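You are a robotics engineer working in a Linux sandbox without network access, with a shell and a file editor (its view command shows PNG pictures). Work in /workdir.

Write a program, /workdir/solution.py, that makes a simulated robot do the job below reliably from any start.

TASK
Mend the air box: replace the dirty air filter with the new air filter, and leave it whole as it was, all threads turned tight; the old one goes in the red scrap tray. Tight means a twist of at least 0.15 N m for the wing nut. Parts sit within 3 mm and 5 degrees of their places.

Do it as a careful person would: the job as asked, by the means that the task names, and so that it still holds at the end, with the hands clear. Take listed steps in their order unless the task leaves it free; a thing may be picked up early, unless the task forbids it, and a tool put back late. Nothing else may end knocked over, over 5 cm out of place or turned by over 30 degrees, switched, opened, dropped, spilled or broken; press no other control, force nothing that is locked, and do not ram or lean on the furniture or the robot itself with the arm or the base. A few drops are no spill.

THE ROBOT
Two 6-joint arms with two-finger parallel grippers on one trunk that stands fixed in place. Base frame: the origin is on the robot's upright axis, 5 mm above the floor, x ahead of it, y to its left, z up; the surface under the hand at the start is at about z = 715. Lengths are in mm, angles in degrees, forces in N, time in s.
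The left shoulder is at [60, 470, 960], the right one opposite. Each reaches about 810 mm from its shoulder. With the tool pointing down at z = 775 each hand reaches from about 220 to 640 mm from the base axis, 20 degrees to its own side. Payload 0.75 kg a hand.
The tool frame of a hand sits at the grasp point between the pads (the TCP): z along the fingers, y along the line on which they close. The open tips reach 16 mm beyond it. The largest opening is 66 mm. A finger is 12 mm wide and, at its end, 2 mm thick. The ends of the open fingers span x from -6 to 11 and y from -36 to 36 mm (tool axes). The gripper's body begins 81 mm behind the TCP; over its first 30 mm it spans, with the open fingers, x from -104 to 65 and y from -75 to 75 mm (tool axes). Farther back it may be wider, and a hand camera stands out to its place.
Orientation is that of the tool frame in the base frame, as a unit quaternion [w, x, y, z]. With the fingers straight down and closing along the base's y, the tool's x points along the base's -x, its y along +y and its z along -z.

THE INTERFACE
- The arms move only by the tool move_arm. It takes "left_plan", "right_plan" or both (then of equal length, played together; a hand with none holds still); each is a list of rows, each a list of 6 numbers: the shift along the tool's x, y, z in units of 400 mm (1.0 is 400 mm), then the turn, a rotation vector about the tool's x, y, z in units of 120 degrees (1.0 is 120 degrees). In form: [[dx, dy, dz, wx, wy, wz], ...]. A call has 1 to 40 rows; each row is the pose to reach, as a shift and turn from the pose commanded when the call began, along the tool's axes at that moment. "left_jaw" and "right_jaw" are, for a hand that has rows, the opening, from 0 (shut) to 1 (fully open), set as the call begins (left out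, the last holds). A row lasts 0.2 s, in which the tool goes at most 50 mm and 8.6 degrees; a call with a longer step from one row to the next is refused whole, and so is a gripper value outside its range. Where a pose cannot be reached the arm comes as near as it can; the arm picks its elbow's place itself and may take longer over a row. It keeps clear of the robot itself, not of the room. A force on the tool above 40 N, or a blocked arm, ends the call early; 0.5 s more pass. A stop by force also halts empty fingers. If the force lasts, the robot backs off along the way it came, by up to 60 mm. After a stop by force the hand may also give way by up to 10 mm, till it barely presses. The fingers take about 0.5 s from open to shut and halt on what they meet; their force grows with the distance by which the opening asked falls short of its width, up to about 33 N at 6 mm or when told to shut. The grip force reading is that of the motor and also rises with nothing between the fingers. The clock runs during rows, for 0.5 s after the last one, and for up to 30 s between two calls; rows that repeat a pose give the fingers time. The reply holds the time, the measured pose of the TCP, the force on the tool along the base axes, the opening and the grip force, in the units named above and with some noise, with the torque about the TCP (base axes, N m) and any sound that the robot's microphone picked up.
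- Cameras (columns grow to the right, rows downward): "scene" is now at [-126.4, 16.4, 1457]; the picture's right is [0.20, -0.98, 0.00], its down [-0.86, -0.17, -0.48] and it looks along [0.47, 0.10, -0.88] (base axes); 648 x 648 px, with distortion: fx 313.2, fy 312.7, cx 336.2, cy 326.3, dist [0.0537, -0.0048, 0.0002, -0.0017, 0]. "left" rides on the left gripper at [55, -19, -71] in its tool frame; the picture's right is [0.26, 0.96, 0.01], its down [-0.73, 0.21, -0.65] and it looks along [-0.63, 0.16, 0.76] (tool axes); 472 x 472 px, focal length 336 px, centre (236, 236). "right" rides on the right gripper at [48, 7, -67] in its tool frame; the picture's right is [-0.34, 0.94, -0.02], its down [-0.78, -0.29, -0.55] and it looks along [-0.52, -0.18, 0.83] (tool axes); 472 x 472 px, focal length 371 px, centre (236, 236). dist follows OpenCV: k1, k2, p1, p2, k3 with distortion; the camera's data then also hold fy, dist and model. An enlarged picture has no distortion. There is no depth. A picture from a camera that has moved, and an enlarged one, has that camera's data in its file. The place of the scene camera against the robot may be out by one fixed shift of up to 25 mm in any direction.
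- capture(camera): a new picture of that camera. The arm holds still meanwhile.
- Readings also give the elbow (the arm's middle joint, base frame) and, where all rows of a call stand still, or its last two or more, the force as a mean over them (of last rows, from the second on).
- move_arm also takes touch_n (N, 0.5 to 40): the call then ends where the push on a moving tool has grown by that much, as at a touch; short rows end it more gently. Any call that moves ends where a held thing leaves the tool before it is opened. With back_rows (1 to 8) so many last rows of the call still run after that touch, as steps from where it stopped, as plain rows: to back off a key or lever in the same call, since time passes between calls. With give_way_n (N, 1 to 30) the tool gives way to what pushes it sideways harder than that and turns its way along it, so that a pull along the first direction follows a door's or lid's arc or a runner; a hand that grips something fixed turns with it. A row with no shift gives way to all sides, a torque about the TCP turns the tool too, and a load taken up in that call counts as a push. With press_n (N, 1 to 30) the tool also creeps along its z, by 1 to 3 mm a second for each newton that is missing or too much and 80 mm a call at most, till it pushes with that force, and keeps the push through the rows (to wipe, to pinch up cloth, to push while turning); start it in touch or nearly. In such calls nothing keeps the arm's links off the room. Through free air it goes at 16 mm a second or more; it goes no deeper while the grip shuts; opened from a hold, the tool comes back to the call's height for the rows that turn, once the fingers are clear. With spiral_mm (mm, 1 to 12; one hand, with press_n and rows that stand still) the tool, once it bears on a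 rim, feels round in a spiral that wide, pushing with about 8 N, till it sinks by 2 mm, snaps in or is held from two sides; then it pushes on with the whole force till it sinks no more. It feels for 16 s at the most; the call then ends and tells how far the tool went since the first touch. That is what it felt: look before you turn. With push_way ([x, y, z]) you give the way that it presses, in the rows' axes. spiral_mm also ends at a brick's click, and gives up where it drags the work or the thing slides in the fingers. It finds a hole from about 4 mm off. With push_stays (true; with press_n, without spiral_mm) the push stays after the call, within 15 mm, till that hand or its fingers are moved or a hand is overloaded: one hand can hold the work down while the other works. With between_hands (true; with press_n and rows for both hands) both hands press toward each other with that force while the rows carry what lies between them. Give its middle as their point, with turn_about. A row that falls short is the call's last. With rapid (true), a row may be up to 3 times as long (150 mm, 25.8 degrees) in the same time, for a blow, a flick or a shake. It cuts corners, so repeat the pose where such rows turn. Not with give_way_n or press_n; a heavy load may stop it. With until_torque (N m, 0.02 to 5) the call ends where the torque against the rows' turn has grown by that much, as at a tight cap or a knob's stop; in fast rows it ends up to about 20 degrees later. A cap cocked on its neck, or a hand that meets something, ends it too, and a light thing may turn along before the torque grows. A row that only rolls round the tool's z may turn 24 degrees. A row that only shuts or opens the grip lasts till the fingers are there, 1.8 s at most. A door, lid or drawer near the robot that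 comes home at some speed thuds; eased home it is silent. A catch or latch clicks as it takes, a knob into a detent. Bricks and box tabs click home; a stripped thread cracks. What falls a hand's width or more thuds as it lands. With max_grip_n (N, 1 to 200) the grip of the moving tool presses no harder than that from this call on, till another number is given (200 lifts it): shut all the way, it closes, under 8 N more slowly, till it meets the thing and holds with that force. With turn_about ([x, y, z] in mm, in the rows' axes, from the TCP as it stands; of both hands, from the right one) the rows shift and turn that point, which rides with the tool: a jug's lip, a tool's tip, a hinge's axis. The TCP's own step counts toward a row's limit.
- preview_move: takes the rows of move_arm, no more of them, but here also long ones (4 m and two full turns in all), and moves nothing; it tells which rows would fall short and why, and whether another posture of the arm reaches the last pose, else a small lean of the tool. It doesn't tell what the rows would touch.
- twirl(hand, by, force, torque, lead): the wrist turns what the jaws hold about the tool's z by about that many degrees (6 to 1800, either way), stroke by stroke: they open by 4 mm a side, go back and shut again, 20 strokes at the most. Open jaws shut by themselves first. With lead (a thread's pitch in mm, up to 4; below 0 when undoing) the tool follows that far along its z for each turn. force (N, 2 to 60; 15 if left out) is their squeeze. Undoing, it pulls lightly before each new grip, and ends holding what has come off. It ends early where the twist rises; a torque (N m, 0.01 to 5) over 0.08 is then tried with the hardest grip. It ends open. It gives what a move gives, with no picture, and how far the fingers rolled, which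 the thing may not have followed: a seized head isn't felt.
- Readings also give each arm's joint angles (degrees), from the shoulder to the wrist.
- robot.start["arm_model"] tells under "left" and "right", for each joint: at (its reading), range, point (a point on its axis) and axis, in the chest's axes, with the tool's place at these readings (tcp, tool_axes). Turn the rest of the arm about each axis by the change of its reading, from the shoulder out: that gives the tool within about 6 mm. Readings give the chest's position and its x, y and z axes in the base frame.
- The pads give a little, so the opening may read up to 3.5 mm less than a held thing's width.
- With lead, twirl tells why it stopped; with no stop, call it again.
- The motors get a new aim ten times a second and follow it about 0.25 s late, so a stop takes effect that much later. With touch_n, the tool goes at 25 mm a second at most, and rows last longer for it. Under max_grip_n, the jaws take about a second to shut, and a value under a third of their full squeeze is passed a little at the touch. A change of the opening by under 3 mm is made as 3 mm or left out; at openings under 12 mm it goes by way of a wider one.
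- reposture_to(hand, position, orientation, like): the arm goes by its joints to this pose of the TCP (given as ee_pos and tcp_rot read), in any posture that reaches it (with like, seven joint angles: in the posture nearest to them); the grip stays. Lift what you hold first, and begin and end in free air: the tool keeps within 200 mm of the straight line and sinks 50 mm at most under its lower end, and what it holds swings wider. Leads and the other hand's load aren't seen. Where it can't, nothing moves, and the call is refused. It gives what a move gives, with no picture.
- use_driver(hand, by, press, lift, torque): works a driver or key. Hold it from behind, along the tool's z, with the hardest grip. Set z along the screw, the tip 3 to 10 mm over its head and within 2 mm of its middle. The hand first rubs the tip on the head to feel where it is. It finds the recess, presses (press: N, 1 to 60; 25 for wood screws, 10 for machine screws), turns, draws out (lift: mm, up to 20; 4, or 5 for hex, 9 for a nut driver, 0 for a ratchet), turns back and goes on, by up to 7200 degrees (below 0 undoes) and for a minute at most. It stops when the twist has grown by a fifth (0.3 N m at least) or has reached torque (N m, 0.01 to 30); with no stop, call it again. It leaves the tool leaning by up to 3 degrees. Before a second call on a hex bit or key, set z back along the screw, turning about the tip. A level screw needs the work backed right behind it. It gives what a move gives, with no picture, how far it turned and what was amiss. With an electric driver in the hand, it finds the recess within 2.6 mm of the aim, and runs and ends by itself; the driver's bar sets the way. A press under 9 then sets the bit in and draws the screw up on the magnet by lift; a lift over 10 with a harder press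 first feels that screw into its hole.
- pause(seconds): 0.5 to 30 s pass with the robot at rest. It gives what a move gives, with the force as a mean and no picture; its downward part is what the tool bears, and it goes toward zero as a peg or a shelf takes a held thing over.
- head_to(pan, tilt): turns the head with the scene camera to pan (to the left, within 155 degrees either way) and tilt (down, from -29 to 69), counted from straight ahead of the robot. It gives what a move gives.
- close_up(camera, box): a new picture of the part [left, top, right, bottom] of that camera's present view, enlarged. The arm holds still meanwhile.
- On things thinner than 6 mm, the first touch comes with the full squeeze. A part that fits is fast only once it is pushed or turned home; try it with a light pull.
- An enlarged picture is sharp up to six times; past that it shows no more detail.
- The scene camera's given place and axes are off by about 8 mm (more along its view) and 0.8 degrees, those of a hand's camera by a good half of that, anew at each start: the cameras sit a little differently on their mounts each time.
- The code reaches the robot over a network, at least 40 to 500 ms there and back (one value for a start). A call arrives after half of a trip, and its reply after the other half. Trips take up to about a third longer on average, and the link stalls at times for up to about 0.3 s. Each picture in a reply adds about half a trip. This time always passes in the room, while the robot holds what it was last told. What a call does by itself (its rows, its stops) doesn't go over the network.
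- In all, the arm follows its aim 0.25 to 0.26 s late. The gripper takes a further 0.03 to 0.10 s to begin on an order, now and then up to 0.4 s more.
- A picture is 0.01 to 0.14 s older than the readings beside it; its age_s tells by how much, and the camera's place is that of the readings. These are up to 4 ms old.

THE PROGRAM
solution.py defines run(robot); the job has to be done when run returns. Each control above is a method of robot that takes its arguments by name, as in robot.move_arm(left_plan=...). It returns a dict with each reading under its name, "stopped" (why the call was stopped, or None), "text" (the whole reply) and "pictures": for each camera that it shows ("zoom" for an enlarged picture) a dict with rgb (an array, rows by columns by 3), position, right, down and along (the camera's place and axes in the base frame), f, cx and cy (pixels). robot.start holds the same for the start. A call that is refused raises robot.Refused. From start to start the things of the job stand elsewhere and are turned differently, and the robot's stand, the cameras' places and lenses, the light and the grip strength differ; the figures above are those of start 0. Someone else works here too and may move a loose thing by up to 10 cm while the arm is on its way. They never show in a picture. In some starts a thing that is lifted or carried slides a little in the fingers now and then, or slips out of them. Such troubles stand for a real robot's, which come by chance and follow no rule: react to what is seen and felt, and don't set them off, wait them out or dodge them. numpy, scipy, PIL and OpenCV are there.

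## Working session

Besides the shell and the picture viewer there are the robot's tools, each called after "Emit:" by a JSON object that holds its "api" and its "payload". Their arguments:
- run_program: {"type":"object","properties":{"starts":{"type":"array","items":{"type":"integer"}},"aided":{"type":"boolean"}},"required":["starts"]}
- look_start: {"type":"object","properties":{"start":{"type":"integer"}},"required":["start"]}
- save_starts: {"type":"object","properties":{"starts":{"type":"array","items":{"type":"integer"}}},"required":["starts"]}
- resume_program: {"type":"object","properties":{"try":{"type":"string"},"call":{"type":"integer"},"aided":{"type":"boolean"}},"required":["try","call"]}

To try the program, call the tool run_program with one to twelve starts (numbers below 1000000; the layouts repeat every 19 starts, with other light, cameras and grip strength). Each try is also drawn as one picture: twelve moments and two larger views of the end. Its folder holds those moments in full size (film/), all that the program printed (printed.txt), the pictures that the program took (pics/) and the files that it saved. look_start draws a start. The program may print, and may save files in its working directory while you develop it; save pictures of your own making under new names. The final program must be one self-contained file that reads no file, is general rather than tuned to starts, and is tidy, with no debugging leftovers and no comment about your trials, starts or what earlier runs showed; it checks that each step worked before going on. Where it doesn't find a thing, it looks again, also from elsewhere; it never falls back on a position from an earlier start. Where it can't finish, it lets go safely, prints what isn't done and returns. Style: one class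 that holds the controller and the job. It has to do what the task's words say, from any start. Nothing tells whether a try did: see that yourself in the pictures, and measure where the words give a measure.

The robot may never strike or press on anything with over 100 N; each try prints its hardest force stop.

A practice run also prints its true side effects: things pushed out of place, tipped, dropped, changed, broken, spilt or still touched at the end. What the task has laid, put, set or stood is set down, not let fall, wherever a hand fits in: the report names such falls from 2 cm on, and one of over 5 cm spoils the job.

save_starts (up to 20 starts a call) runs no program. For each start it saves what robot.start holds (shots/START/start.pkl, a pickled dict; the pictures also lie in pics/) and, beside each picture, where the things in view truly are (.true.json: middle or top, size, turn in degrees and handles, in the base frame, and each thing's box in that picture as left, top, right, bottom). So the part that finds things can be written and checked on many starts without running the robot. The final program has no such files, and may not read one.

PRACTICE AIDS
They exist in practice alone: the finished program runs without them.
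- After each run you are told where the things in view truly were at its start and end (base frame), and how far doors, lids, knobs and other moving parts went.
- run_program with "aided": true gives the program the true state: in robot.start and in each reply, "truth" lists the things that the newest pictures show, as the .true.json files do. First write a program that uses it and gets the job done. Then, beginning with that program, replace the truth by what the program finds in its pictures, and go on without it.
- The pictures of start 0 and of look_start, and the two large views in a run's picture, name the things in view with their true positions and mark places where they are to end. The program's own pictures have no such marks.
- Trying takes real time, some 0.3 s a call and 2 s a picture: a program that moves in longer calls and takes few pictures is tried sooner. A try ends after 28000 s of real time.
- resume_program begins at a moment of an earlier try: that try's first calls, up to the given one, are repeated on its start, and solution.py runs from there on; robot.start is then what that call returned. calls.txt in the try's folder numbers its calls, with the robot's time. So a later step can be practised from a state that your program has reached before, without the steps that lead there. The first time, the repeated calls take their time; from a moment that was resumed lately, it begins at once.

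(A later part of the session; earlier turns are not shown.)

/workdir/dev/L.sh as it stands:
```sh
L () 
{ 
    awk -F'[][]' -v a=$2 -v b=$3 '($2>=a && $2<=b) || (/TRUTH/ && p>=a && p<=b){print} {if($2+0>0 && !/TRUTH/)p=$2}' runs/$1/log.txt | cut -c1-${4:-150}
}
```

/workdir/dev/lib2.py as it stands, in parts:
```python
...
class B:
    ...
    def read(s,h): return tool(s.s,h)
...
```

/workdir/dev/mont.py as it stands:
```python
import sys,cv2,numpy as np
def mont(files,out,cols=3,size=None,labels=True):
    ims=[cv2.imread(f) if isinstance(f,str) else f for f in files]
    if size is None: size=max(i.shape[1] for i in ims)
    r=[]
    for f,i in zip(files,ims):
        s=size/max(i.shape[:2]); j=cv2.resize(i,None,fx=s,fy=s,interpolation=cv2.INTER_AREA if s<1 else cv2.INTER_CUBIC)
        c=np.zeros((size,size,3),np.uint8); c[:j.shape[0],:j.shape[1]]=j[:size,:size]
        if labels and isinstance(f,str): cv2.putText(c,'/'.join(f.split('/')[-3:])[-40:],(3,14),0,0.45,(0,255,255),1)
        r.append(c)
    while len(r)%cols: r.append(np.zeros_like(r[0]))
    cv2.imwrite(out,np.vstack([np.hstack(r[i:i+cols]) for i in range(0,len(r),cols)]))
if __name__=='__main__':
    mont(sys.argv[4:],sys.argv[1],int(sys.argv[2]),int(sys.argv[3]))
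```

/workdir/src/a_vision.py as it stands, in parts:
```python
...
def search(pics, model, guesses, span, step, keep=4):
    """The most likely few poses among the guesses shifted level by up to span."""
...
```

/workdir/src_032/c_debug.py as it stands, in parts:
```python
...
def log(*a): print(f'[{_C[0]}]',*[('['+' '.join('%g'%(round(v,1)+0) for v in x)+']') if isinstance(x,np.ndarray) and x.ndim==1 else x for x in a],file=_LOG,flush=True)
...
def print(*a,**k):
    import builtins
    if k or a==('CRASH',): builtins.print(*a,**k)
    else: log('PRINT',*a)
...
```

```bash
cd /workdir && . dev/L.sh; grep -n "sight_hold\|calibrate\|centre_camera" runs/034_start62/log.txt | cut -c1-170; python3 dev/mont.py /tmp/m.png 3 500 runs/034_start62/*sight_hold_firstnut.jpg
```

```text
5:[11] calibrate left 34.611451347845616 right t 10.6
6:[18]   #3 calibrate_ lll q 0.96 [4.4 2.6 80.5 -74 36.8] chg [5.3 1.8 14.7 0 0 0.1] 
8:[21]   calibrate [-1.7 -5.2 3.5] [-1.6 4.5 -0.5]
9:[21] calibrate right 34.611451347845616 left t 38.0
10:[32]   #5 calibrate_ rrr q 0.94 [-7.3 14.6 89.2 -110 32.2] chg [-0.2 3.4 21.9 0 0 0.3] 
12:[34]   calibrate [4.7 1.5 -1.5] [0.7 0.9 -2.9]
33:[90]   centre_camera [3.5 2.1 -1.5] [0.6 0.5 -2.9]
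73:[209]   #32 sight_hold_firstnut r q 0.90 [0.4 -0.1 20.2 89.5 178.8] chg [-0.4 -0.1 -0.2 0.1 -1.4 -0.5] 
74:[209]   sight_hold True [0.8 -0.1 1.7] tilt [0 -1.2]
87:[235]   centre_camera [3.5 1.9 -1.5] [0.2 0.9 -2.9]
127:[343]   #54 sight_hold_secondnu r q 0.95 [-0.6 -0.4 20 88.1 179.5] chg [-0.3 -0.4 0 0 -0.6 -1.9] 
128:[343]   sight_hold True [-0.5 -0.3 1.5] tilt [0 -0.5]
138:[377]   #58 sight_hold_cover r q 0.84 [4.7 -0.2 60.7 180 179.6] chg [0.1 -0.2 -0.2 0.1 -0.3 0] 
139:[377]   sight_hold True [5.1 -0.1 0.7] tilt [0.1 -0.3]
156:[420]   #68 sight_hold_dirtyfil r q 0.74 [4.1 0.4 48 179.6 179.7] chg [0.1 0.4 -0.3 0.2 0.2 -0.4] 
157:[420]   sight_hold True [3.9 0.6 0] tilt [0.2 0.3]
174:[464]   #79 sight_hold_dirtyfil l q 0.93 [6.9 -0.3 47.9 -179.8 179.8] chg [1.8 -0.3 -0.8 -0.2 0 0.2] 
175:[464]   sight_hold True [6.8 -0.4 -0.1] tilt [-0.2 0.2]
201:[515]   #96 sight_hold_newfilte r q 0.86 [5 0.6 47 -179.5 179.9] chg [0.2 0.6 -0.7 0 0.3 0.5] 
202:[515]   sight_hold True [4.9 0.6 -1] tilt [0 0.1]
229:[560]   #117 sight_hold_newfilte r q 0.75 [4 0.1 52.1 -179.1 179.1] chg [-1 -0.4 5.1 0.2 -1 0.3] 
230:[560]   sight_hold True [4.7 0.3 4.1] tilt [0.2 -0.8]
258:[602]   #137 sight_hold_cover r q 0.83 [3.3 -0.2 59.4 -180 179.7] chg [-1 -0.2 0.3 0 -0.3 0] 
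259:[602]   sight_hold True [3.6 -0.1 -0.6] tilt [0 -0.3]
276:[630]   #150 sight_hold_cover r q 0.90 [3.8 -0.1 59.3 -179.8 179.9] chg [0.5 0 -0.1 0.1 0.2 0.2] 
277:[630]   sight_hold True [4 0 -0.7] tilt [0.1 -0.1]
307:[681]   #170 sight_hold_firstnut r q 0.81 [3.7 0 17.1 178 179.8] chg [-0.2 0 -2 0 -0.5 -2] 
308:[681]   sight_hold True [3.8 0 -1.4] tilt [0 -0.2]
358:[731]   #211 sight_hold_firstnut r q 0.59 [4.2 0.1 17.4 178.3 179.7] chg [0.5 0.2 0.4 0 -0.1 0.3] 
359:[731]   #212 sight_hold_firstnut r q 0.69 [1 -1.6 20.7 180 174] chg [-3.2 -1.8 3.3 0.2 -5.7 1.7] 
360:[731]   sight_hold True [2.9 -1.6 2.3] tilt [0.2 -6]
378:[744]   #227 sight_hold_firstnut r q 0.82 [1.5 -1.4 20.4 179 174.3] chg [0.6 0.2 -0.4 0 0.3 -1] 
379:[744]   sight_hold True [3.4 -1.4 2] tilt [0.1 -5.7]
485:[927]   #287 sight_hold_firstnut r q 0.82 [11.4 -0.5 12.9 83.1 101.4] chg [3.5 -0.5 1.2 0.1 -1.4 -6.9] 
486:[927]   sight_hold True [-6.6 1.7 9.2] tilt [9.5 78]
519:[1011]   #311 sight_hold_firstnut r q 0.82 [3.6 -1 18.1 172.6 179.8] chg [-0.2 -1 -0.2 0 0 -7.4] 
520:[1011]   sight_hold True [3.6 -1 -0.4] tilt [0 -0.2]
559:[1054]   #343 sight_hold_firstnut r q 0.89 [4.4 -0.6 17.2 169.4 179.6] chg [0.9 0.4 -0.9 0 0.5 -3.2] 
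560:[1054]   sight_hold True [4.3 -0.6 -1.3] tilt [-0.1 0.3]
786:[1396]   #386 sight_hold_secondnu r q 0.89 [5.1 -0.1 18.3 0.2 179.1] chg [0.5 -0.1 0.3 0 -1 0.2] 
787:[1396]   sight_hold True [5.4 -0.1 -0.2] tilt [0 -0.9]
825:[1416]   #419 sight_hold_secondnu r q 0.83 [5.1 -0.3 17.9 -0.8 178.2] chg [-0.1 -0.2 -0.5 0 -0.8 -0.9] 
826:[1416]   sight_hold True [5.6 -0.3 -0.6] tilt [-0.1 -1.8]
```

View /tmp/m.png

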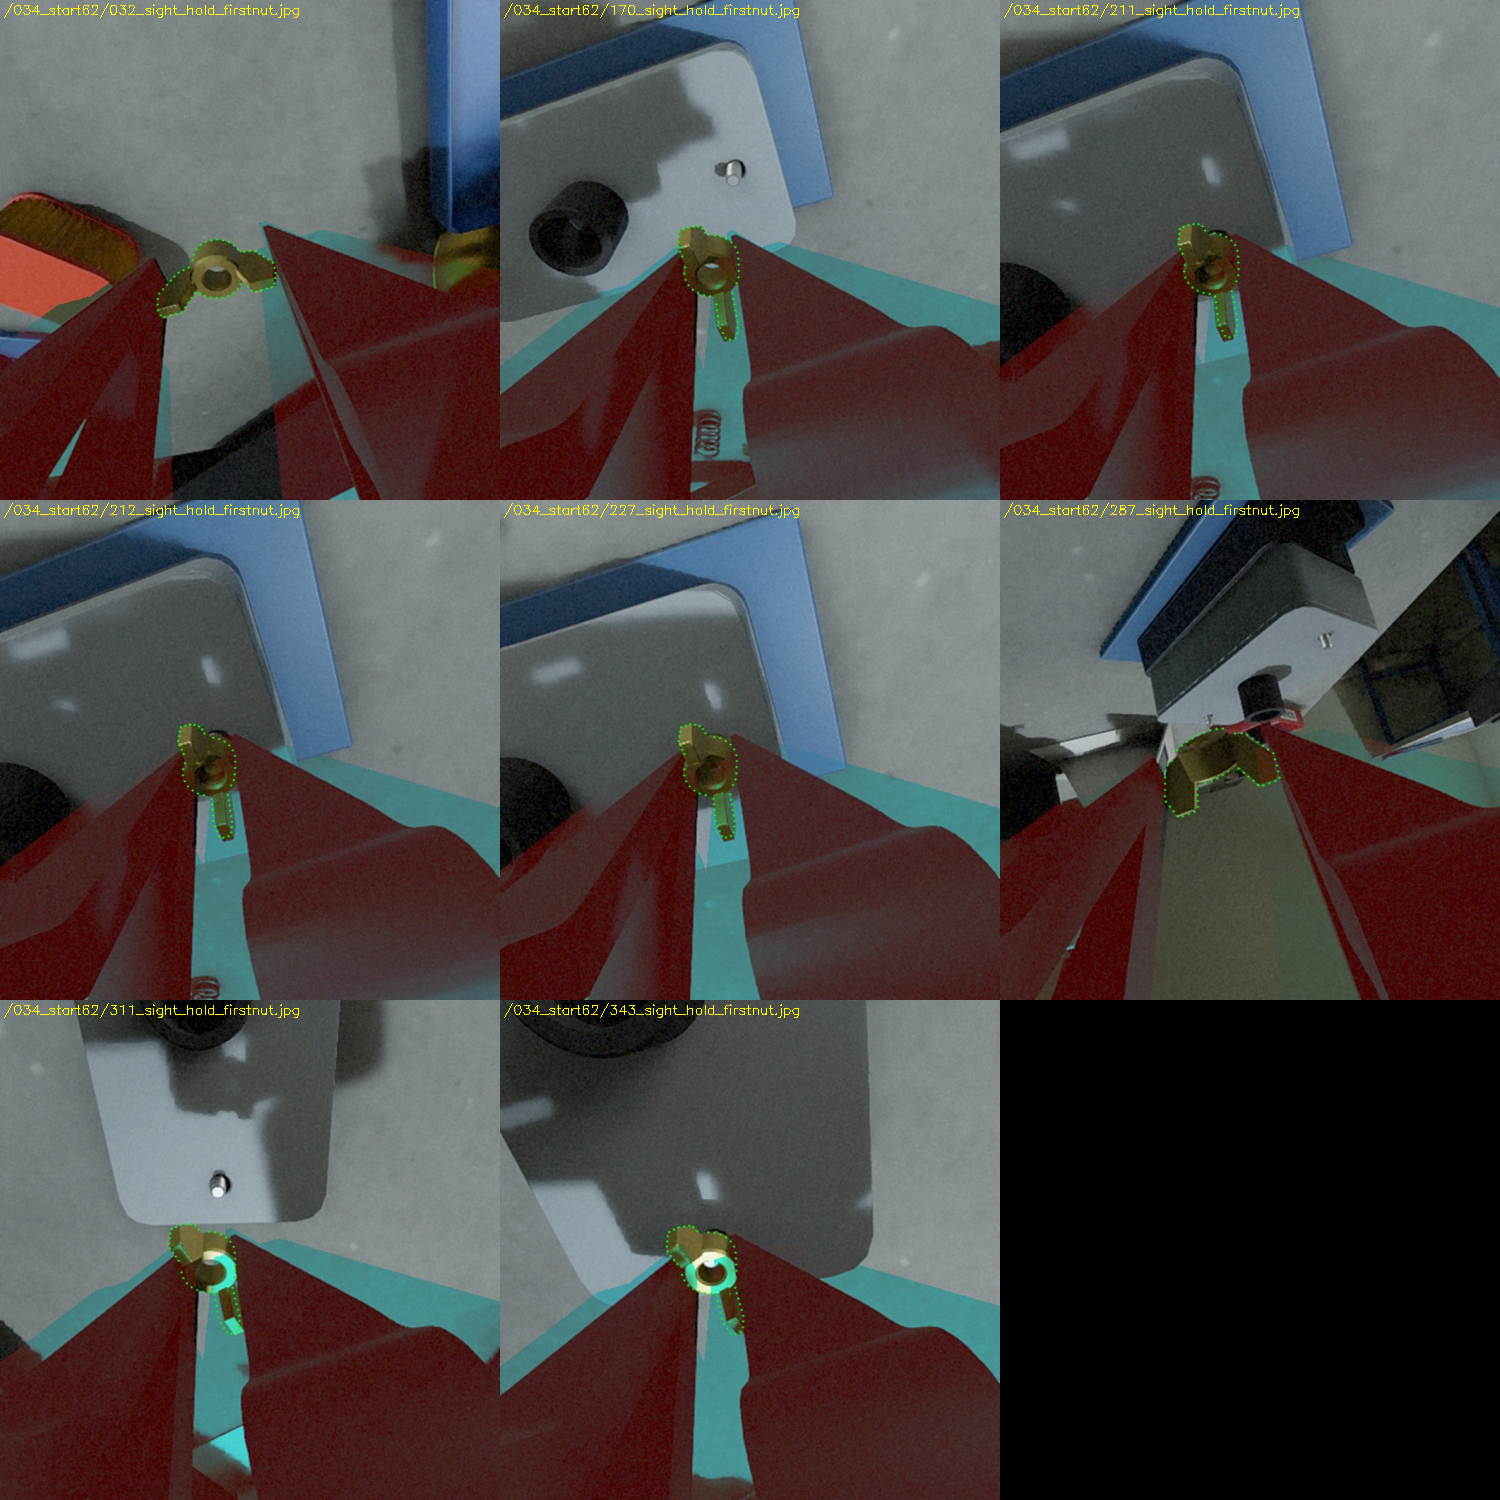

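```bash
cd /workdir && python3 - <<'E'
import glob,re
for f in sorted(glob.glob('runs/02[5-9]*/log.txt')+glob.glob('runs/03*/log.txt')):
    L=open(f).read().split('\n')
    for i in range(len(L)-1):
        a,b=L[i],L[i+1]
        if '#' in a and 'sight_hold_' in a and '#' in b and 'sight_hold_' in b:
            qa=re.search(r'q (\S+)',a).group(1); qb=re.search(r'q (\S+)',b).group(1)
            print(f.split('/')[1],a.split()[0],a.split()[2][11:],qa,qb,a[a.index('chg'):],b[b.index('chg'):])
E
```

```text
025_start7 [569] secondnu 0.61 0.79 chg [-3.5 -1.5 1.8 -0.2 0.8 10.7]  chg [3.8 0 5.9 -4.2 18.4 26.2] 
026_start7 [37] newfilte 0.15 0.70 chg [0 3.7 3.9 0 -0.1 5.7]  chg [20.6 -0.9 22.9 -0.3 27.7 9.2] 
027_start0 [570] cover 0.69 0.69 chg [-0.3 0 0 0 0 0.1]  chg [24.7 0.9 7.3 -2.1 23.9 9.9] 
027_start0 [663] firstnut 0.67 0.81 chg [0.2 -0.1 -0.3 0 0 -0.2]  chg [1.9 0.9 13.6 -5.6 17.8 22.2] 
027_start10 [334] cover 0.65 0.65 chg [-0.6 -0.1 0.1 0 -0.2 0.1]  chg [23.5 0.6 7.6 -2.2 23.7 9.9] 
027_start10 [966] cover 0.29 0.83 chg [-4 0.6 2.3 0.1 -0.5 1.2]  chg [7.7 2.7 4.2 -2.3 6.7 -1.4] 
027_start10 [982] cover 0.25 0.83 chg [-1.3 0.4 2.1 -0.1 -0.1 2.3]  chg [15.4 -0.3 9.4 -0.7 15.7 3.5] 
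027_start12 [386] cover 0.33 0.84 chg [1.1 0.4 -0.2 0.1 -0.4 -0.9]  chg [24.8 0.6 11.9 -1.6 24.1 7.5] 
027_start12 [617] cover 0.51 0.82 chg [1 -0.7 2.4 0.1 2 -2.5]  chg [24.8 0.9 12.5 -1.9 23.8 7.9] 
027_start13 [183] firstnut 0.45 0.66 chg [-2.7 3.5 -3.1 0 0.1 14.6]  chg [8.3 3.2 -2.1 -6.6 13.5 22] 
027_start14 [544] cover 0.00 0.03 chg [0 0 0 0 0 0]  chg [-0.2 0.2 -1 0.1 2.9 4.5] 
027_start15 [331] secondnu 0.48 0.51 chg [-0.6 0 0.2 0 0.2 1.1]  chg [-1.3 -0.6 21.3 -2.9 9.7 6.7] 
027_start16 [361] secondnu 0.67 0.69 chg [-0.7 0.2 1.4 0 -0.1 -0.1]  chg [7.4 0.4 8.2 -2.2 24.6 9.2] 
027_start16 [539] newfilte 0.43 0.50 chg [0.1 -3.1 1.4 0.1 0.6 -0.6]  chg [16.9 -0.4 15.1 -2.6 23.2 7.5] 
027_start17 [327] cover 0.60 0.92 chg [2.2 -0.8 1.5 -0.3 0.6 -3.8]  chg [25.2 1.4 11 -2 24.1 6.6] 
027_start18 [716] cover 0.69 0.69 chg [1.5 -0.2 0 0 1.5 0]  chg [26.4 1 6.4 -2 25.4 9.9] 
027_start18 [736] cover 0.70 0.70 chg [1.1 -0.3 -0.2 0 1.5 -0.1]  chg [26.1 1.4 4.9 -1.9 25.4 9.8] 
027_start18 [1309] cover 0.49 0.50 chg [-2.2 0.3 0.5 0 -2.6 -1.2]  chg [20.8 3.4 3.7 -3.3 17.8 9] 
027_start18 [1345] cover 0.40 0.35 chg [0.8 -1.8 1.5 0.3 -1.3 -14.5]  chg [35.9 0.9 -1.3 -0.2 32.2 9.9] 
027_start18 [1373] cover 0.42 0.48 chg [-3.3 -0.7 -0.6 0.4 -2.7 -19.2]  chg [49.1 1.2 -10.6 1.5 46.1 7.6] 
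027_start18 [1388] cover 0.57 0.40 chg [0.1 -1 0 0 -3.2 -19.6]  chg [44.1 -0.3 -3.9 -0.2 42.4 3.3] 
027_start18 [1404] cover 0.42 0.52 chg [1.1 -0.9 -0.3 -0.1 2.6 1.3]  chg [32.9 1.5 1.9 -1 34.5 0.7] 
027_start18 [1420] cover 0.50 0.53 chg [0.5 -0.8 -0.1 -0.2 2 -0.9]  chg [31.6 1.8 2.6 -1.2 33 1.8] 
027_start18 [1433] cover 0.56 0.76 chg [0.6 -0.6 -0.6 -0.3 2.6 -0.4]  chg [27.5 2.7 2.6 -2.6 27.8 4.1] 
027_start18 [1571] cover 0.46 0.73 chg [2.5 -0.1 -0.4 0.1 2.3 0.9]  chg [28.8 0.8 6.3 -1.5 27.8 9.9] 
029_start0 [684] cover 0.67 0.67 chg [0 0.2 0 0 -0.1 0.1]  chg [0 0 0 0 0 0] 
029_start0 [711] cover 0.70 0.70 chg [0.1 -0.1 0.3 0 0.1 0]  chg [0 0 0 0 0 0] 
029_start0 [768] cover 0.69 0.69 chg [0.1 -0.2 -0.1 0 0.3 0.1]  chg [0 0 0 0 0 0] 
029_start0 [789] cover 0.69 0.69 chg [0.5 0.2 -0.2 0 0.3 -0.1]  chg [0 0 0 0 0 0] 
029_start0 [798] cover 0.68 0.68 chg [0.6 0.1 0.2 0 0.3 0]  chg [0 0 0 0 0 0] 
029_start0 [837] cover 0.68 0.68 chg [0.5 0.3 -0.1 -0.1 0.3 -0.1]  chg [0 0 0 0 0 0] 
029_start0 [847] cover 0.68 0.68 chg [-0.1 0.2 0 0 0.3 -0.1]  chg [0 0 0 0 0 0] 
029_start0 [871] cover 0.69 0.68 chg [0.8 0.2 -0.2 0.1 0.6 0]  chg [0 0 0 0 0 0] 
029_start0 [894] cover 0.67 0.67 chg [0.8 0.4 -0.3 0 1 -0.1]  chg [0 0 0 0 0 0] 
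029_start0 [919] cover 0.68 0.68 chg [1.1 0 -0.6 -0.1 1.5 -0.2]  chg [0 0 0 0 0 0] 
029_start0 [934] cover 0.40 0.73 chg [-0.2 0.2 1.2 0.1 0.4 2.4]  chg [-4.4 0.1 -0.5 -0.2 -6 -2.4] 
029_start0 [951] cover 0.68 0.68 chg [0 -0.1 0.1 0 0.1 -0.1]  chg [0 0 0 0 0 0] 
029_start0 [967] cover 0.69 0.69 chg [0.1 0.1 -0.2 0 0.1 -0.1]  chg [0 0 0 0 0 0] 
029_start0 [1029] cover 0.63 0.63 chg [0 0.1 0.1 0 -0.1 0.1]  chg [0 0 0 0 0 0] 
029_start14 [583] cover 0.42 0.91 chg [-0.2 0.1 3.4 -0.1 -0.9 -13.6]  chg [1.9 0.3 1.2 0 2.7 11.8] 
029_start16 [403] cover 0.46 0.46 chg [0.4 0.1 2.6 0 2 -1.3]  chg [0 0 0 0 0 0] 
029_start16 [494] newfilte 0.44 0.43 chg [0.1 -1.3 0.1 -0.1 0.6 -11.1]  chg [-0.1 0.1 0.1 -0.2 -0.1 0] 
029_start17 [443] newfilte 0.59 0.61 chg [0.5 -0.6 1.3 0 2.7 -0.7]  chg [0.3 -0.1 0.2 -0.3 0.6 0.7] 
029_start17 [488] newfilte 0.58 0.60 chg [-0.1 0.2 -0.4 -0.1 0.1 0.2]  chg [-0.1 0.1 0 -0.1 0 0.1] 
029_start18 [545] newfilte 0.57 0.57 chg [-0.9 -0.5 0 0 0.6 0.1]  chg [0 0 0 0 0 0] 
029_start18 [567] newfilte 0.61 0.60 chg [0.1 -0.2 0.3 0.1 0.4 0]  chg [0 0 0.1 0.1 0 0] 
029_start18 [643] newfilte 0.60 0.60 chg [2 0.1 -0.9 0 -0.8 0.1]  chg [0 0 0 0 -0.1 0] 
029_start20 [182] firstnut 0.31 0.31 chg [-0.4 0.2 0 0 -0.2 0.1]  chg [-0.2 0 0.2 0 -0.4 0.1] 
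029_start20 [452] dirtyfil 0.53 0.84 chg [3.8 -1.2 0.8 0.2 0.7 4]  chg [-3.6 0.8 2.9 0 1.1 -4.3] 
030_start23 [376] dirtyfil 0.58 0.86 chg [0.5 -3.4 1.2 0 0.3 7.2]  chg [-0.6 3.2 8.6 0.2 -0.6 -6.9] 
030_start26 [404] dirtyfil 0.54 0.57 chg [0.5 0.2 0.3 0.2 0.5 -0.3]  chg [-0.2 -0.4 0.1 0.5 -0.3 -0.3] 
030_start32 [343] cover 0.51 0.76 chg [0.9 0.4 0.8 0 2 3]  chg [-1 -0.7 2.6 -0.1 -2.1 -0.7] 
030_start32 [385] dirtyfil 0.38 0.96 chg [0.9 -0.2 0.5 0 0.7 0.1]  chg [-4.8 0 15.5 -0.2 -6.8 0.8] 
030_start37 [390] cover 0.69 0.69 chg [-0.6 -0.3 2.3 -0.1 -0.2 -0.6]  chg [0 0 0 -0.1 0 0] 
031_start29 [365] cover 0.66 0.67 chg [-0.4 -0.7 -0.1 0.1 -0.5 -0.2]  chg [0 -0.1 0 0.1 0 0] 
031_start34 [199] firstnut 0.54 0.54 chg [0.3 0.3 -0.1 0 0.2 -0.2]  chg [0 0 0 0 0.1 0] 
031_start36 [331] cover 0.19 0.95 chg [-1.5 0.4 0.1 0 -1.5 3.9]  chg [1.9 -0.8 18.6 0 1.4 -3.9] 
031_start39 [165] firstnut 0.44 0.43 chg [1.4 -0.3 -1.9 0 1.1 2.8]  chg [0.6 0 -0.8 0 0.9 0.3] 
031_start39 [337] cover 0.61 0.76 chg [2.7 0.5 -0.8 0 2.2 -1.3]  chg [-3.3 -0.9 4.2 0.2 -2.4 -1.1] 
031_start39 [546] cover 0.26 0.88 chg [-3.5 3.8 0.4 0 0.4 -0.2]  chg [4.1 -3.5 16.9 -0.2 -0.2 -0.1] 
031_start39 [655] firstnut 0.55 0.58 chg [0.7 -0.4 -0.5 -0.1 0.6 -14]  chg [0.7 0 -0.8 -0.1 2.7 -0.2] 
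031_start42 [561] newfilte 0.57 0.57 chg [-1.6 0.3 -0.4 0 0.4 0.2]  chg [0 0 0 0 0 0] 
031_start54 [180] firstnut 0.47 0.53 chg [-0.2 -0.1 0.3 0 0 0.2]  chg [-0.2 0 0.4 0 0.4 0] 
031_start54 [480] newfilte 0.44 0.44 chg [1.6 -3.7 -0.4 -0.2 1.7 -1.1]  chg [0.9 0.2 -0.3 -0.2 0.8 0] 
031_start56 [368] cover 0.66 0.71 chg [0.4 -0.6 0 0.1 0 0.1]  chg [0 -0.1 0 0.1 0 0] 
031_start56 [410] dirtyfil 0.29 0.88 chg [-3.9 -1.1 0.5 -0.1 -1.3 6.2]  chg [3.3 0.5 11.6 0.4 -2.6 -6.5] 
032_start34 [197] firstnut 0.54 0.54 chg [-0.3 0 0.4 0 -1 0]  chg [0.1 0 -0.2 0 -0.4 0] 
032_start34 [376] cover 0.44 0.55 chg [4.8 -1.5 -0.5 -0.1 1.9 1.4]  chg [-3.5 1.3 3.8 0.1 -1.6 1.4] 
032_start36 [426] newfilte 0.35 0.87 chg [1.5 0.1 6 -0.3 1.5 0.2]  chg [0.2 0.5 6.1 -0.2 0.1 0] 
032_start38 [157] firstnut 0.68 0.73 chg [-0.3 0 0.1 0 -1.2 -0.4]  chg [0.3 0 -0.9 0 -1.2 0.2] 
032_start38 [568] cover 0.33 0.77 chg [1.7 1.2 0.1 -0.1 -1.5 3.6]  chg [-1.1 -0.9 6.7 -0.4 1.3 -2.7] 
032_start40 [302] secondnu 0.41 0.50 chg [1.4 -0.3 -2.2 0 2 -2.1]  chg [0.4 -1.2 -1 0 -2.4 -2.4] 
032_start40 [332] cover 0.60 0.79 chg [2.3 -0.3 1.5 -0.1 0.7 -3.5]  chg [-1.9 0.9 2 -0.5 -0.7 0.5] 
032_start40 [428] newfilte 0.50 0.74 chg [-1.3 1.6 3.6 -0.1 -1.1 -2.5]  chg [1.4 -1.5 3.5 0.2 1.2 2.7] 
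032_start48 [357] cover 0.68 0.68 chg [-0.3 -0.1 0.3 0 -0.2 -0.2]  chg [0 0 0 0 0 0] 
033_start30 [342] cover 0.24 0.92 chg [1.7 0.6 -1 0.1 -0.5 -1.7]  chg [-1.4 -1.3 20 0.5 -0.2 1.3] 
033_start49 [374] dirtyfil 0.69 0.69 chg [0.5 0.1 1.1 0 -0.1 -0.3]  chg [0 0 0 0 0 0] 
033_start50 [838] firstnut 0.65 0.82 chg [-1 -0.1 1 0 1.4 -2.1]  chg [1.8 0.2 -2.1 0 3.6 1.7] 
033_start51 [439] cover 0.66 0.67 chg [0.2 -0.3 0 0.2 0 0.3]  chg [0 -0.1 0 0.1 0 0] 
033_start51 [788] firstnut 0.62 0.91 chg [0.3 -0.4 0.3 -0.1 1 4.9]  chg [0.6 0.2 -0.1 -0.1 7.7 0.3] 
033_start57 [854] secondnu 0.47 0.70 chg [0 0.1 0 0 0.1 -0.9]  chg [-2.5 -1.9 6.8 0.2 9.4 -0.7] 
033_start58 [195] firstnut 0.58 0.58 chg [-0.6 0.2 -0.1 0 -0.2 0.8]  chg [-0.1 0 0 0 -0.5 0] 
033_start58 [380] cover 0.69 0.69 chg [-0.8 -0.2 -0.1 0 -0.3 0.2]  chg [0 0 0 0 0 0] 
033_start58 [768] firstnut 0.57 0.57 chg [-2.4 0.2 1.9 0 0.4 1.2]  chg [-0.7 0.2 1 0 -0.8 0.6] 
033_start58 [781] firstnut 0.57 0.77 chg [-0.5 0.2 0.6 0 0.5 1.1]  chg [3.4 -2.3 -4.5 0.6 5.4 6.3] 
033_start61 [221] firstnut 0.21 0.37 chg [1.9 -0.1 0.3 0 -0.3 -0.5]  chg [-4.9 2.9 14.1 0.6 -15.2 5.2] 
033_start61 [1008] secondnu 0.53 0.71 chg [-2.1 -2.4 -0.5 0 -0.6 9.8]  chg [2.7 1.4 -0.9 0.2 11.8 -1.7] 
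033_start61 [1026] secondnu 0.69 0.64 chg [0 0.2 -0.4 0 -0.1 3.5]  chg [0.1 0.1 0 0 2.1 -1.8] 
034_start62 [731] firstnut 0.59 0.69 chg [0.5 0.2 0.4 0 -0.1 0.3]  chg [-3.2 -1.8 3.3 0.2 -5.7 1.7] 
034_start67 [361] cover 0.62 0.62 chg [0.4 -0.2 0.3 0.2 -0.1 0.1]  chg [0 0 0 0 0 0] 
034_start68 [296] secondnu 0.51 0.51 chg [0.3 -0.1 -0.7 0 -0.2 0.3]  chg [0.1 0 -0.2 0 -0.5 -0.3] 
034_start73 [363] cover 0.35 0.47 chg [2.4 -0.6 -0.2 -0.1 1.4 -0.6]  chg [-3 -0.3 -1.3 -0.3 -4.5 12.9] 
034_start73 [405] dirtyfil 0.39 0.88 chg [0.9 -3.1 0.8 0 -0.4 7.1]  chg [-1.1 2.6 7.3 0.3 -1.2 -7.3] 
034_start73 [458] newfilte 0.36 0.43 chg [0.2 -0.4 1.3 0 -0.3 -2.3]  chg [-15.8 3.6 11.8 -2.8 -24.1 9.9] 
```

```bash
cd /workdir && . dev/L.sh; L 034_start69 770 930 230 | grep -v "wfit_\|registered"
```

```text
[776]   settle poor [0.4 -0.4 -1.7 -0.2 0.1 0]
[777]   #194 watch_nut_firstnut s q 0.54 [402.5 -22.7 820.3 42.9 0.2] chg [-0.9 0.3 0 0 0 -0.2] 
[778]   #198 watch_nut_firstnut l q 0.50 [403.7 -19.8 820.3 42.5 0.2] chg [0.3 3.2 0 0 0 -0.5] 
[778]   observe True [0.2 0.6 9.2 -90.4 0.2] true [-0.3 -0.6 8.1 -89 0] link [-1 -0.2 0.3]
[781]   lower 4.8 xy [1.2 2.1] [2.3, 1.7, 10.5]
[782]   #201 sight_hold_firstnut r q 0.79 [2.8 -0.3 18.9 178.3 178.2] chg [-1.2 0.1 1.3 0 1.9 -1] 
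[782]   sight_hold True [2.2 -0.3 0.4] tilt [0 1.8]
[783]   #203 watch_nut_firstnut s q 0.69 [407.1 -18.2 814 44.1 1.2] chg [1.4 1 0 0 0 0] 
[784]   #207 watch_nut_firstnut l q 0.42 [407 -18.1 814 43.9 1.2] chg [1.3 1.1 0 0 0 -0.2] 
[784]   observe True [0.3 -3.2 4.2 -88.7 1.2] true [0.5 -4.1 5.1 -88 8] link [-1.2 -0.8 1]
[792]   #211 watch_nut_firstnut s q 0.70 [403.8 -20.9 818.6 43 0.1] chg [0.6 1.9 0 0 0 -0.1] 
[793]   #215 watch_nut_firstnut l q 0.44 [404.1 -18.9 818.6 42.6 0.1] chg [0.9 3.9 0 0 0 -0.6] 
[793]   observe True [0 0.5 7.9 -89.8 0.6] true [0.4 0.1 8.1 -89 7] link [-1.5 -0.5 0.9]
[795]   lower 1.4 xy [0.8 0.9] [5.8, 8.0, 10.1]
[796]   #218 sight_hold_firstnut r q 0.80 [2.7 0 19.3 176.8 177.7] chg [-0.1 0.3 0.4 0 0.5 -1.6] 
[796]   sight_hold True [1.9 0.1 0.8] tilt [0.1 2.3]
[797]   #220 watch_nut_firstnut s q 0.65 [405 -19.5 811.6 44.1 0.2] chg [0.8 1.5 0 0 0 -0.3] 
[798]   #223 watch_nut_firstnut l q 0.34 [405.1 -22.4 811.6 44.5 0.2] chg [0.9 -1.4 0 0 0 0.1] 
[798]   observe False [0.5 -1.4 1 -88.6 0.2] true [0.4 -1.3 2.1 -88 10] link [-1.4 -0.6 0.9]
[800] screw_on first wing nut right t 1212.4
[803]   #225 sight_firstnut r q 0.19 [405.7 -18.5 810.2 107.1 0] chg [0.4 2.1 -0.8 0 0 63.7] 
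[803]   #226 sight_firstnut r q 0.64 [392.2 50.4 811 134.7 0] chg [-13.2 71 0 0 0 91.3] 
[803] !! screw_on InterruptedError('the air box has moved') 
      TRUTH [('black air box', [449.0, -73.0, 769.0], -47.0, 0), ('new air filter', [447.0, -73.0, 766.0], 132.0, 0), ('grey air box cover', [450.0, -73.0, 797.0], -47.0, 0), ('wing nut', [356.0, 0.0, 732.0], 51.0, 0), ('wing nut'
[803] PRINT Starting over, as the air box has moved.
[806] fasten first wing nut right t 1220.2
[813]   #227 sight_airbox l q 0.88 [452.9 -68.1 723.3 133.3 0.5] chg [4.7 0.3 -0.4 -0.2 -0.4 0.3] 
[813]   #228 sight_firstnut l q 0.14 [408.7 -18.2 808.7 134.6 0] chg [1 2.6 -0.1 0 0 -0.1] 
[817]   #229 sight_airbox l q 0.74 [454.5 -66.6 722.9 133.4 0.8] chg [3 0.8 0.1 0.5 -0.7 0.1] 
[817]   #230 sight_firstnut l q 0.18 [410.4 -25.1 808.7 86.6 0] chg [1.5 -3.8 0 0 0 -48.2] 
[817] PRINT Starting over, as the first wing nut is not on its stud.
[820] find first wing nut left t 1248.8
[833]   #237 examine_firstnut slr q 0.23 [396.7 -12.7 797.5 127.3 3.1] chg [-12.1 8.6 -11.2 2.9 -1.1 -7.5] 
[839]   #238 examine_firstnut slr q 0.83 [354.6 4.7 722.6 50.2 0.2] chg [0.8 1 -0.1 0.2 -0.1 -84.5] 
[839]   find astray [54.2 18.3 -86.1 -82.8 0.2] true [52.8 18.2 -85.8 -82 0]
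[839] fasten first wing nut left t 1258.1
[839] transfer first wing nut box left t 1258.1
[845]   route first wing nut right lean 0 [405 -22.3 808.7 43.1 0] box
[846] close_in first wing nut 33.5 right t 1281.7
[849]   #245 sight_firstnut r q 0.88 [352.4 4.5 722.6 50.3 0.6] chg [-2.2 -0.2 0.1 0.4 0.3 -2.9] 
[852]   settle poor [-0.9 11.8 -16.3 -0.7 -0.6 -1.1]
[854]   #246 sight_firstnut r q 0.93 [352.4 3.5 725.1 50.6 0.3] chg [-0.3 -0.1 2.5 0.2 0.2 6.3] 
[862]   settle poor [-0.3 4.8 -2.1 -0.2 -0.2 -0.3]
[863]   lower 10.5 xy [-2.8 4] [-7.4, 12.2, 15.2]
[863] !! transfer InterruptedError('the fingers met something at the first wing nut') 
      TRUTH [('black air box', [449.0, -73.0, 769.0], -47.0, 0), ('new air filter', [447.0, -73.0, 766.0], 132.0, 0), ('grey air box cover', [450.0, -74.0, 797.0], -47.0, 0), ('wing nut', [356.0, 0.0, 732.0], 51.0, 0), ('wing nut'
[863] PRINT Starting over, as the fingers met something at the first wing nut.
[866] fasten first wing nut right t 1311.9
[866] transfer first wing nut box right t 1311.9
[877]   route first wing nut left lean 0 [330 50 722.7 60 0] table
[878] close_in first wing nut 33.5 left t 1332.2
[881]   #253 sight_firstnut l q 0.86 [358.2 4.5 720.9 51.7 0.2] chg [5.6 1.3 -4.2 -0.2 -0.1 -1.8] 
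[882]   TEXT stopped in row 7 (left hand): the force on the tool passed its limit at 40 N (the readings are from after the stop); the commanded pose is now the measured one ['stopped in row 7 (left hand): the force on the tool pas
[882] !! transfer InterruptedError('the arm was stopped: stopped in row 7 (left hand): the force on the tool passed its limit at 40 N (the readings are from after the stop); the commanded pose is now the measured one') 
      TRUTH [('black air box', [455.0, -81.0, 769.0], -45.0, 0), ('new air filter', [453.0, -81.0, 766.0], 134.0, 0), ('grey air box cover', [456.0, -82.0, 797.0], -45.0, 0), ('wing nut', [356.0, 0.0, 732.0], 51.0, 0), ('wing nut'
[882] PRINT Starting over, as the arm was stopped: stopped in row 7 (left hand): the force on the tool passed its limit at 40 N (the readings are from after the stop); the commanded pose is now the measured one.
[885] fasten first wing nut left t 1346.9
[885] transfer first wing nut box left t 1346.9
[895]   route first wing nut left lean 0 [320 20 722.7 75 0] table
[896] close_in first wing nut 33.5 left t 1367.9
[899]   #260 sight_firstnut l q 0.90 [357.7 4.5 720.2 51.6 0.3] chg [-0.3 -0.3 -0.6 0 0.3 -3.2] 
[900]   TEXT stopped in row 7 (left hand): the force on the tool passed its limit at 40 N (the readings are from after the stop); the commanded pose is now the measured one ['stopped in row 7 (left hand): the force on the tool pas
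[900] !! transfer InterruptedError('the arm was stopped: stopped in row 7 (left hand): the force on the tool passed its limit at 40 N (the readings are from after the stop); the commanded pose is now the measured one') 
      TRUTH [('black air box', [456.0, -84.0, 769.0], -45.0, 0), ('new air filter', [455.0, -84.0, 766.0], 135.0, 0), ('grey air box cover', [457.0, -85.0, 797.0], -44.0, 0), ('wing nut', [356.0, 0.0, 732.0], 51.0, 0), ('wing nut'
[900] PRINT Starting over, as the arm was stopped: stopped in row 7 (left hand): the force on the tool passed its limit at 40 N (the readings are from after the stop); the commanded pose is now the measured one.
[903] fasten first wing nut left t 1382.7
[903] transfer first wing nut box left t 1382.7
[914]   route first wing nut left lean 0 [330 30 722.7 60 0] table
[915] close_in first wing nut 33.5 left t 1404.9
[917]   #267 sight_firstnut l q 0.90 [358.3 4.5 720 51.4 0.3] chg [0.2 0 -0.2 -0.3 0 -3.2] 
[919]   settle poor [-1.8 0 -13.9 -0.1 0 -0.1]
[921]   #268 sight_firstnut l q 0.91 [358.3 5.3 720.7 51.4 0.4] chg [0 0.4 0.7 0.3 0.3 6] 
```

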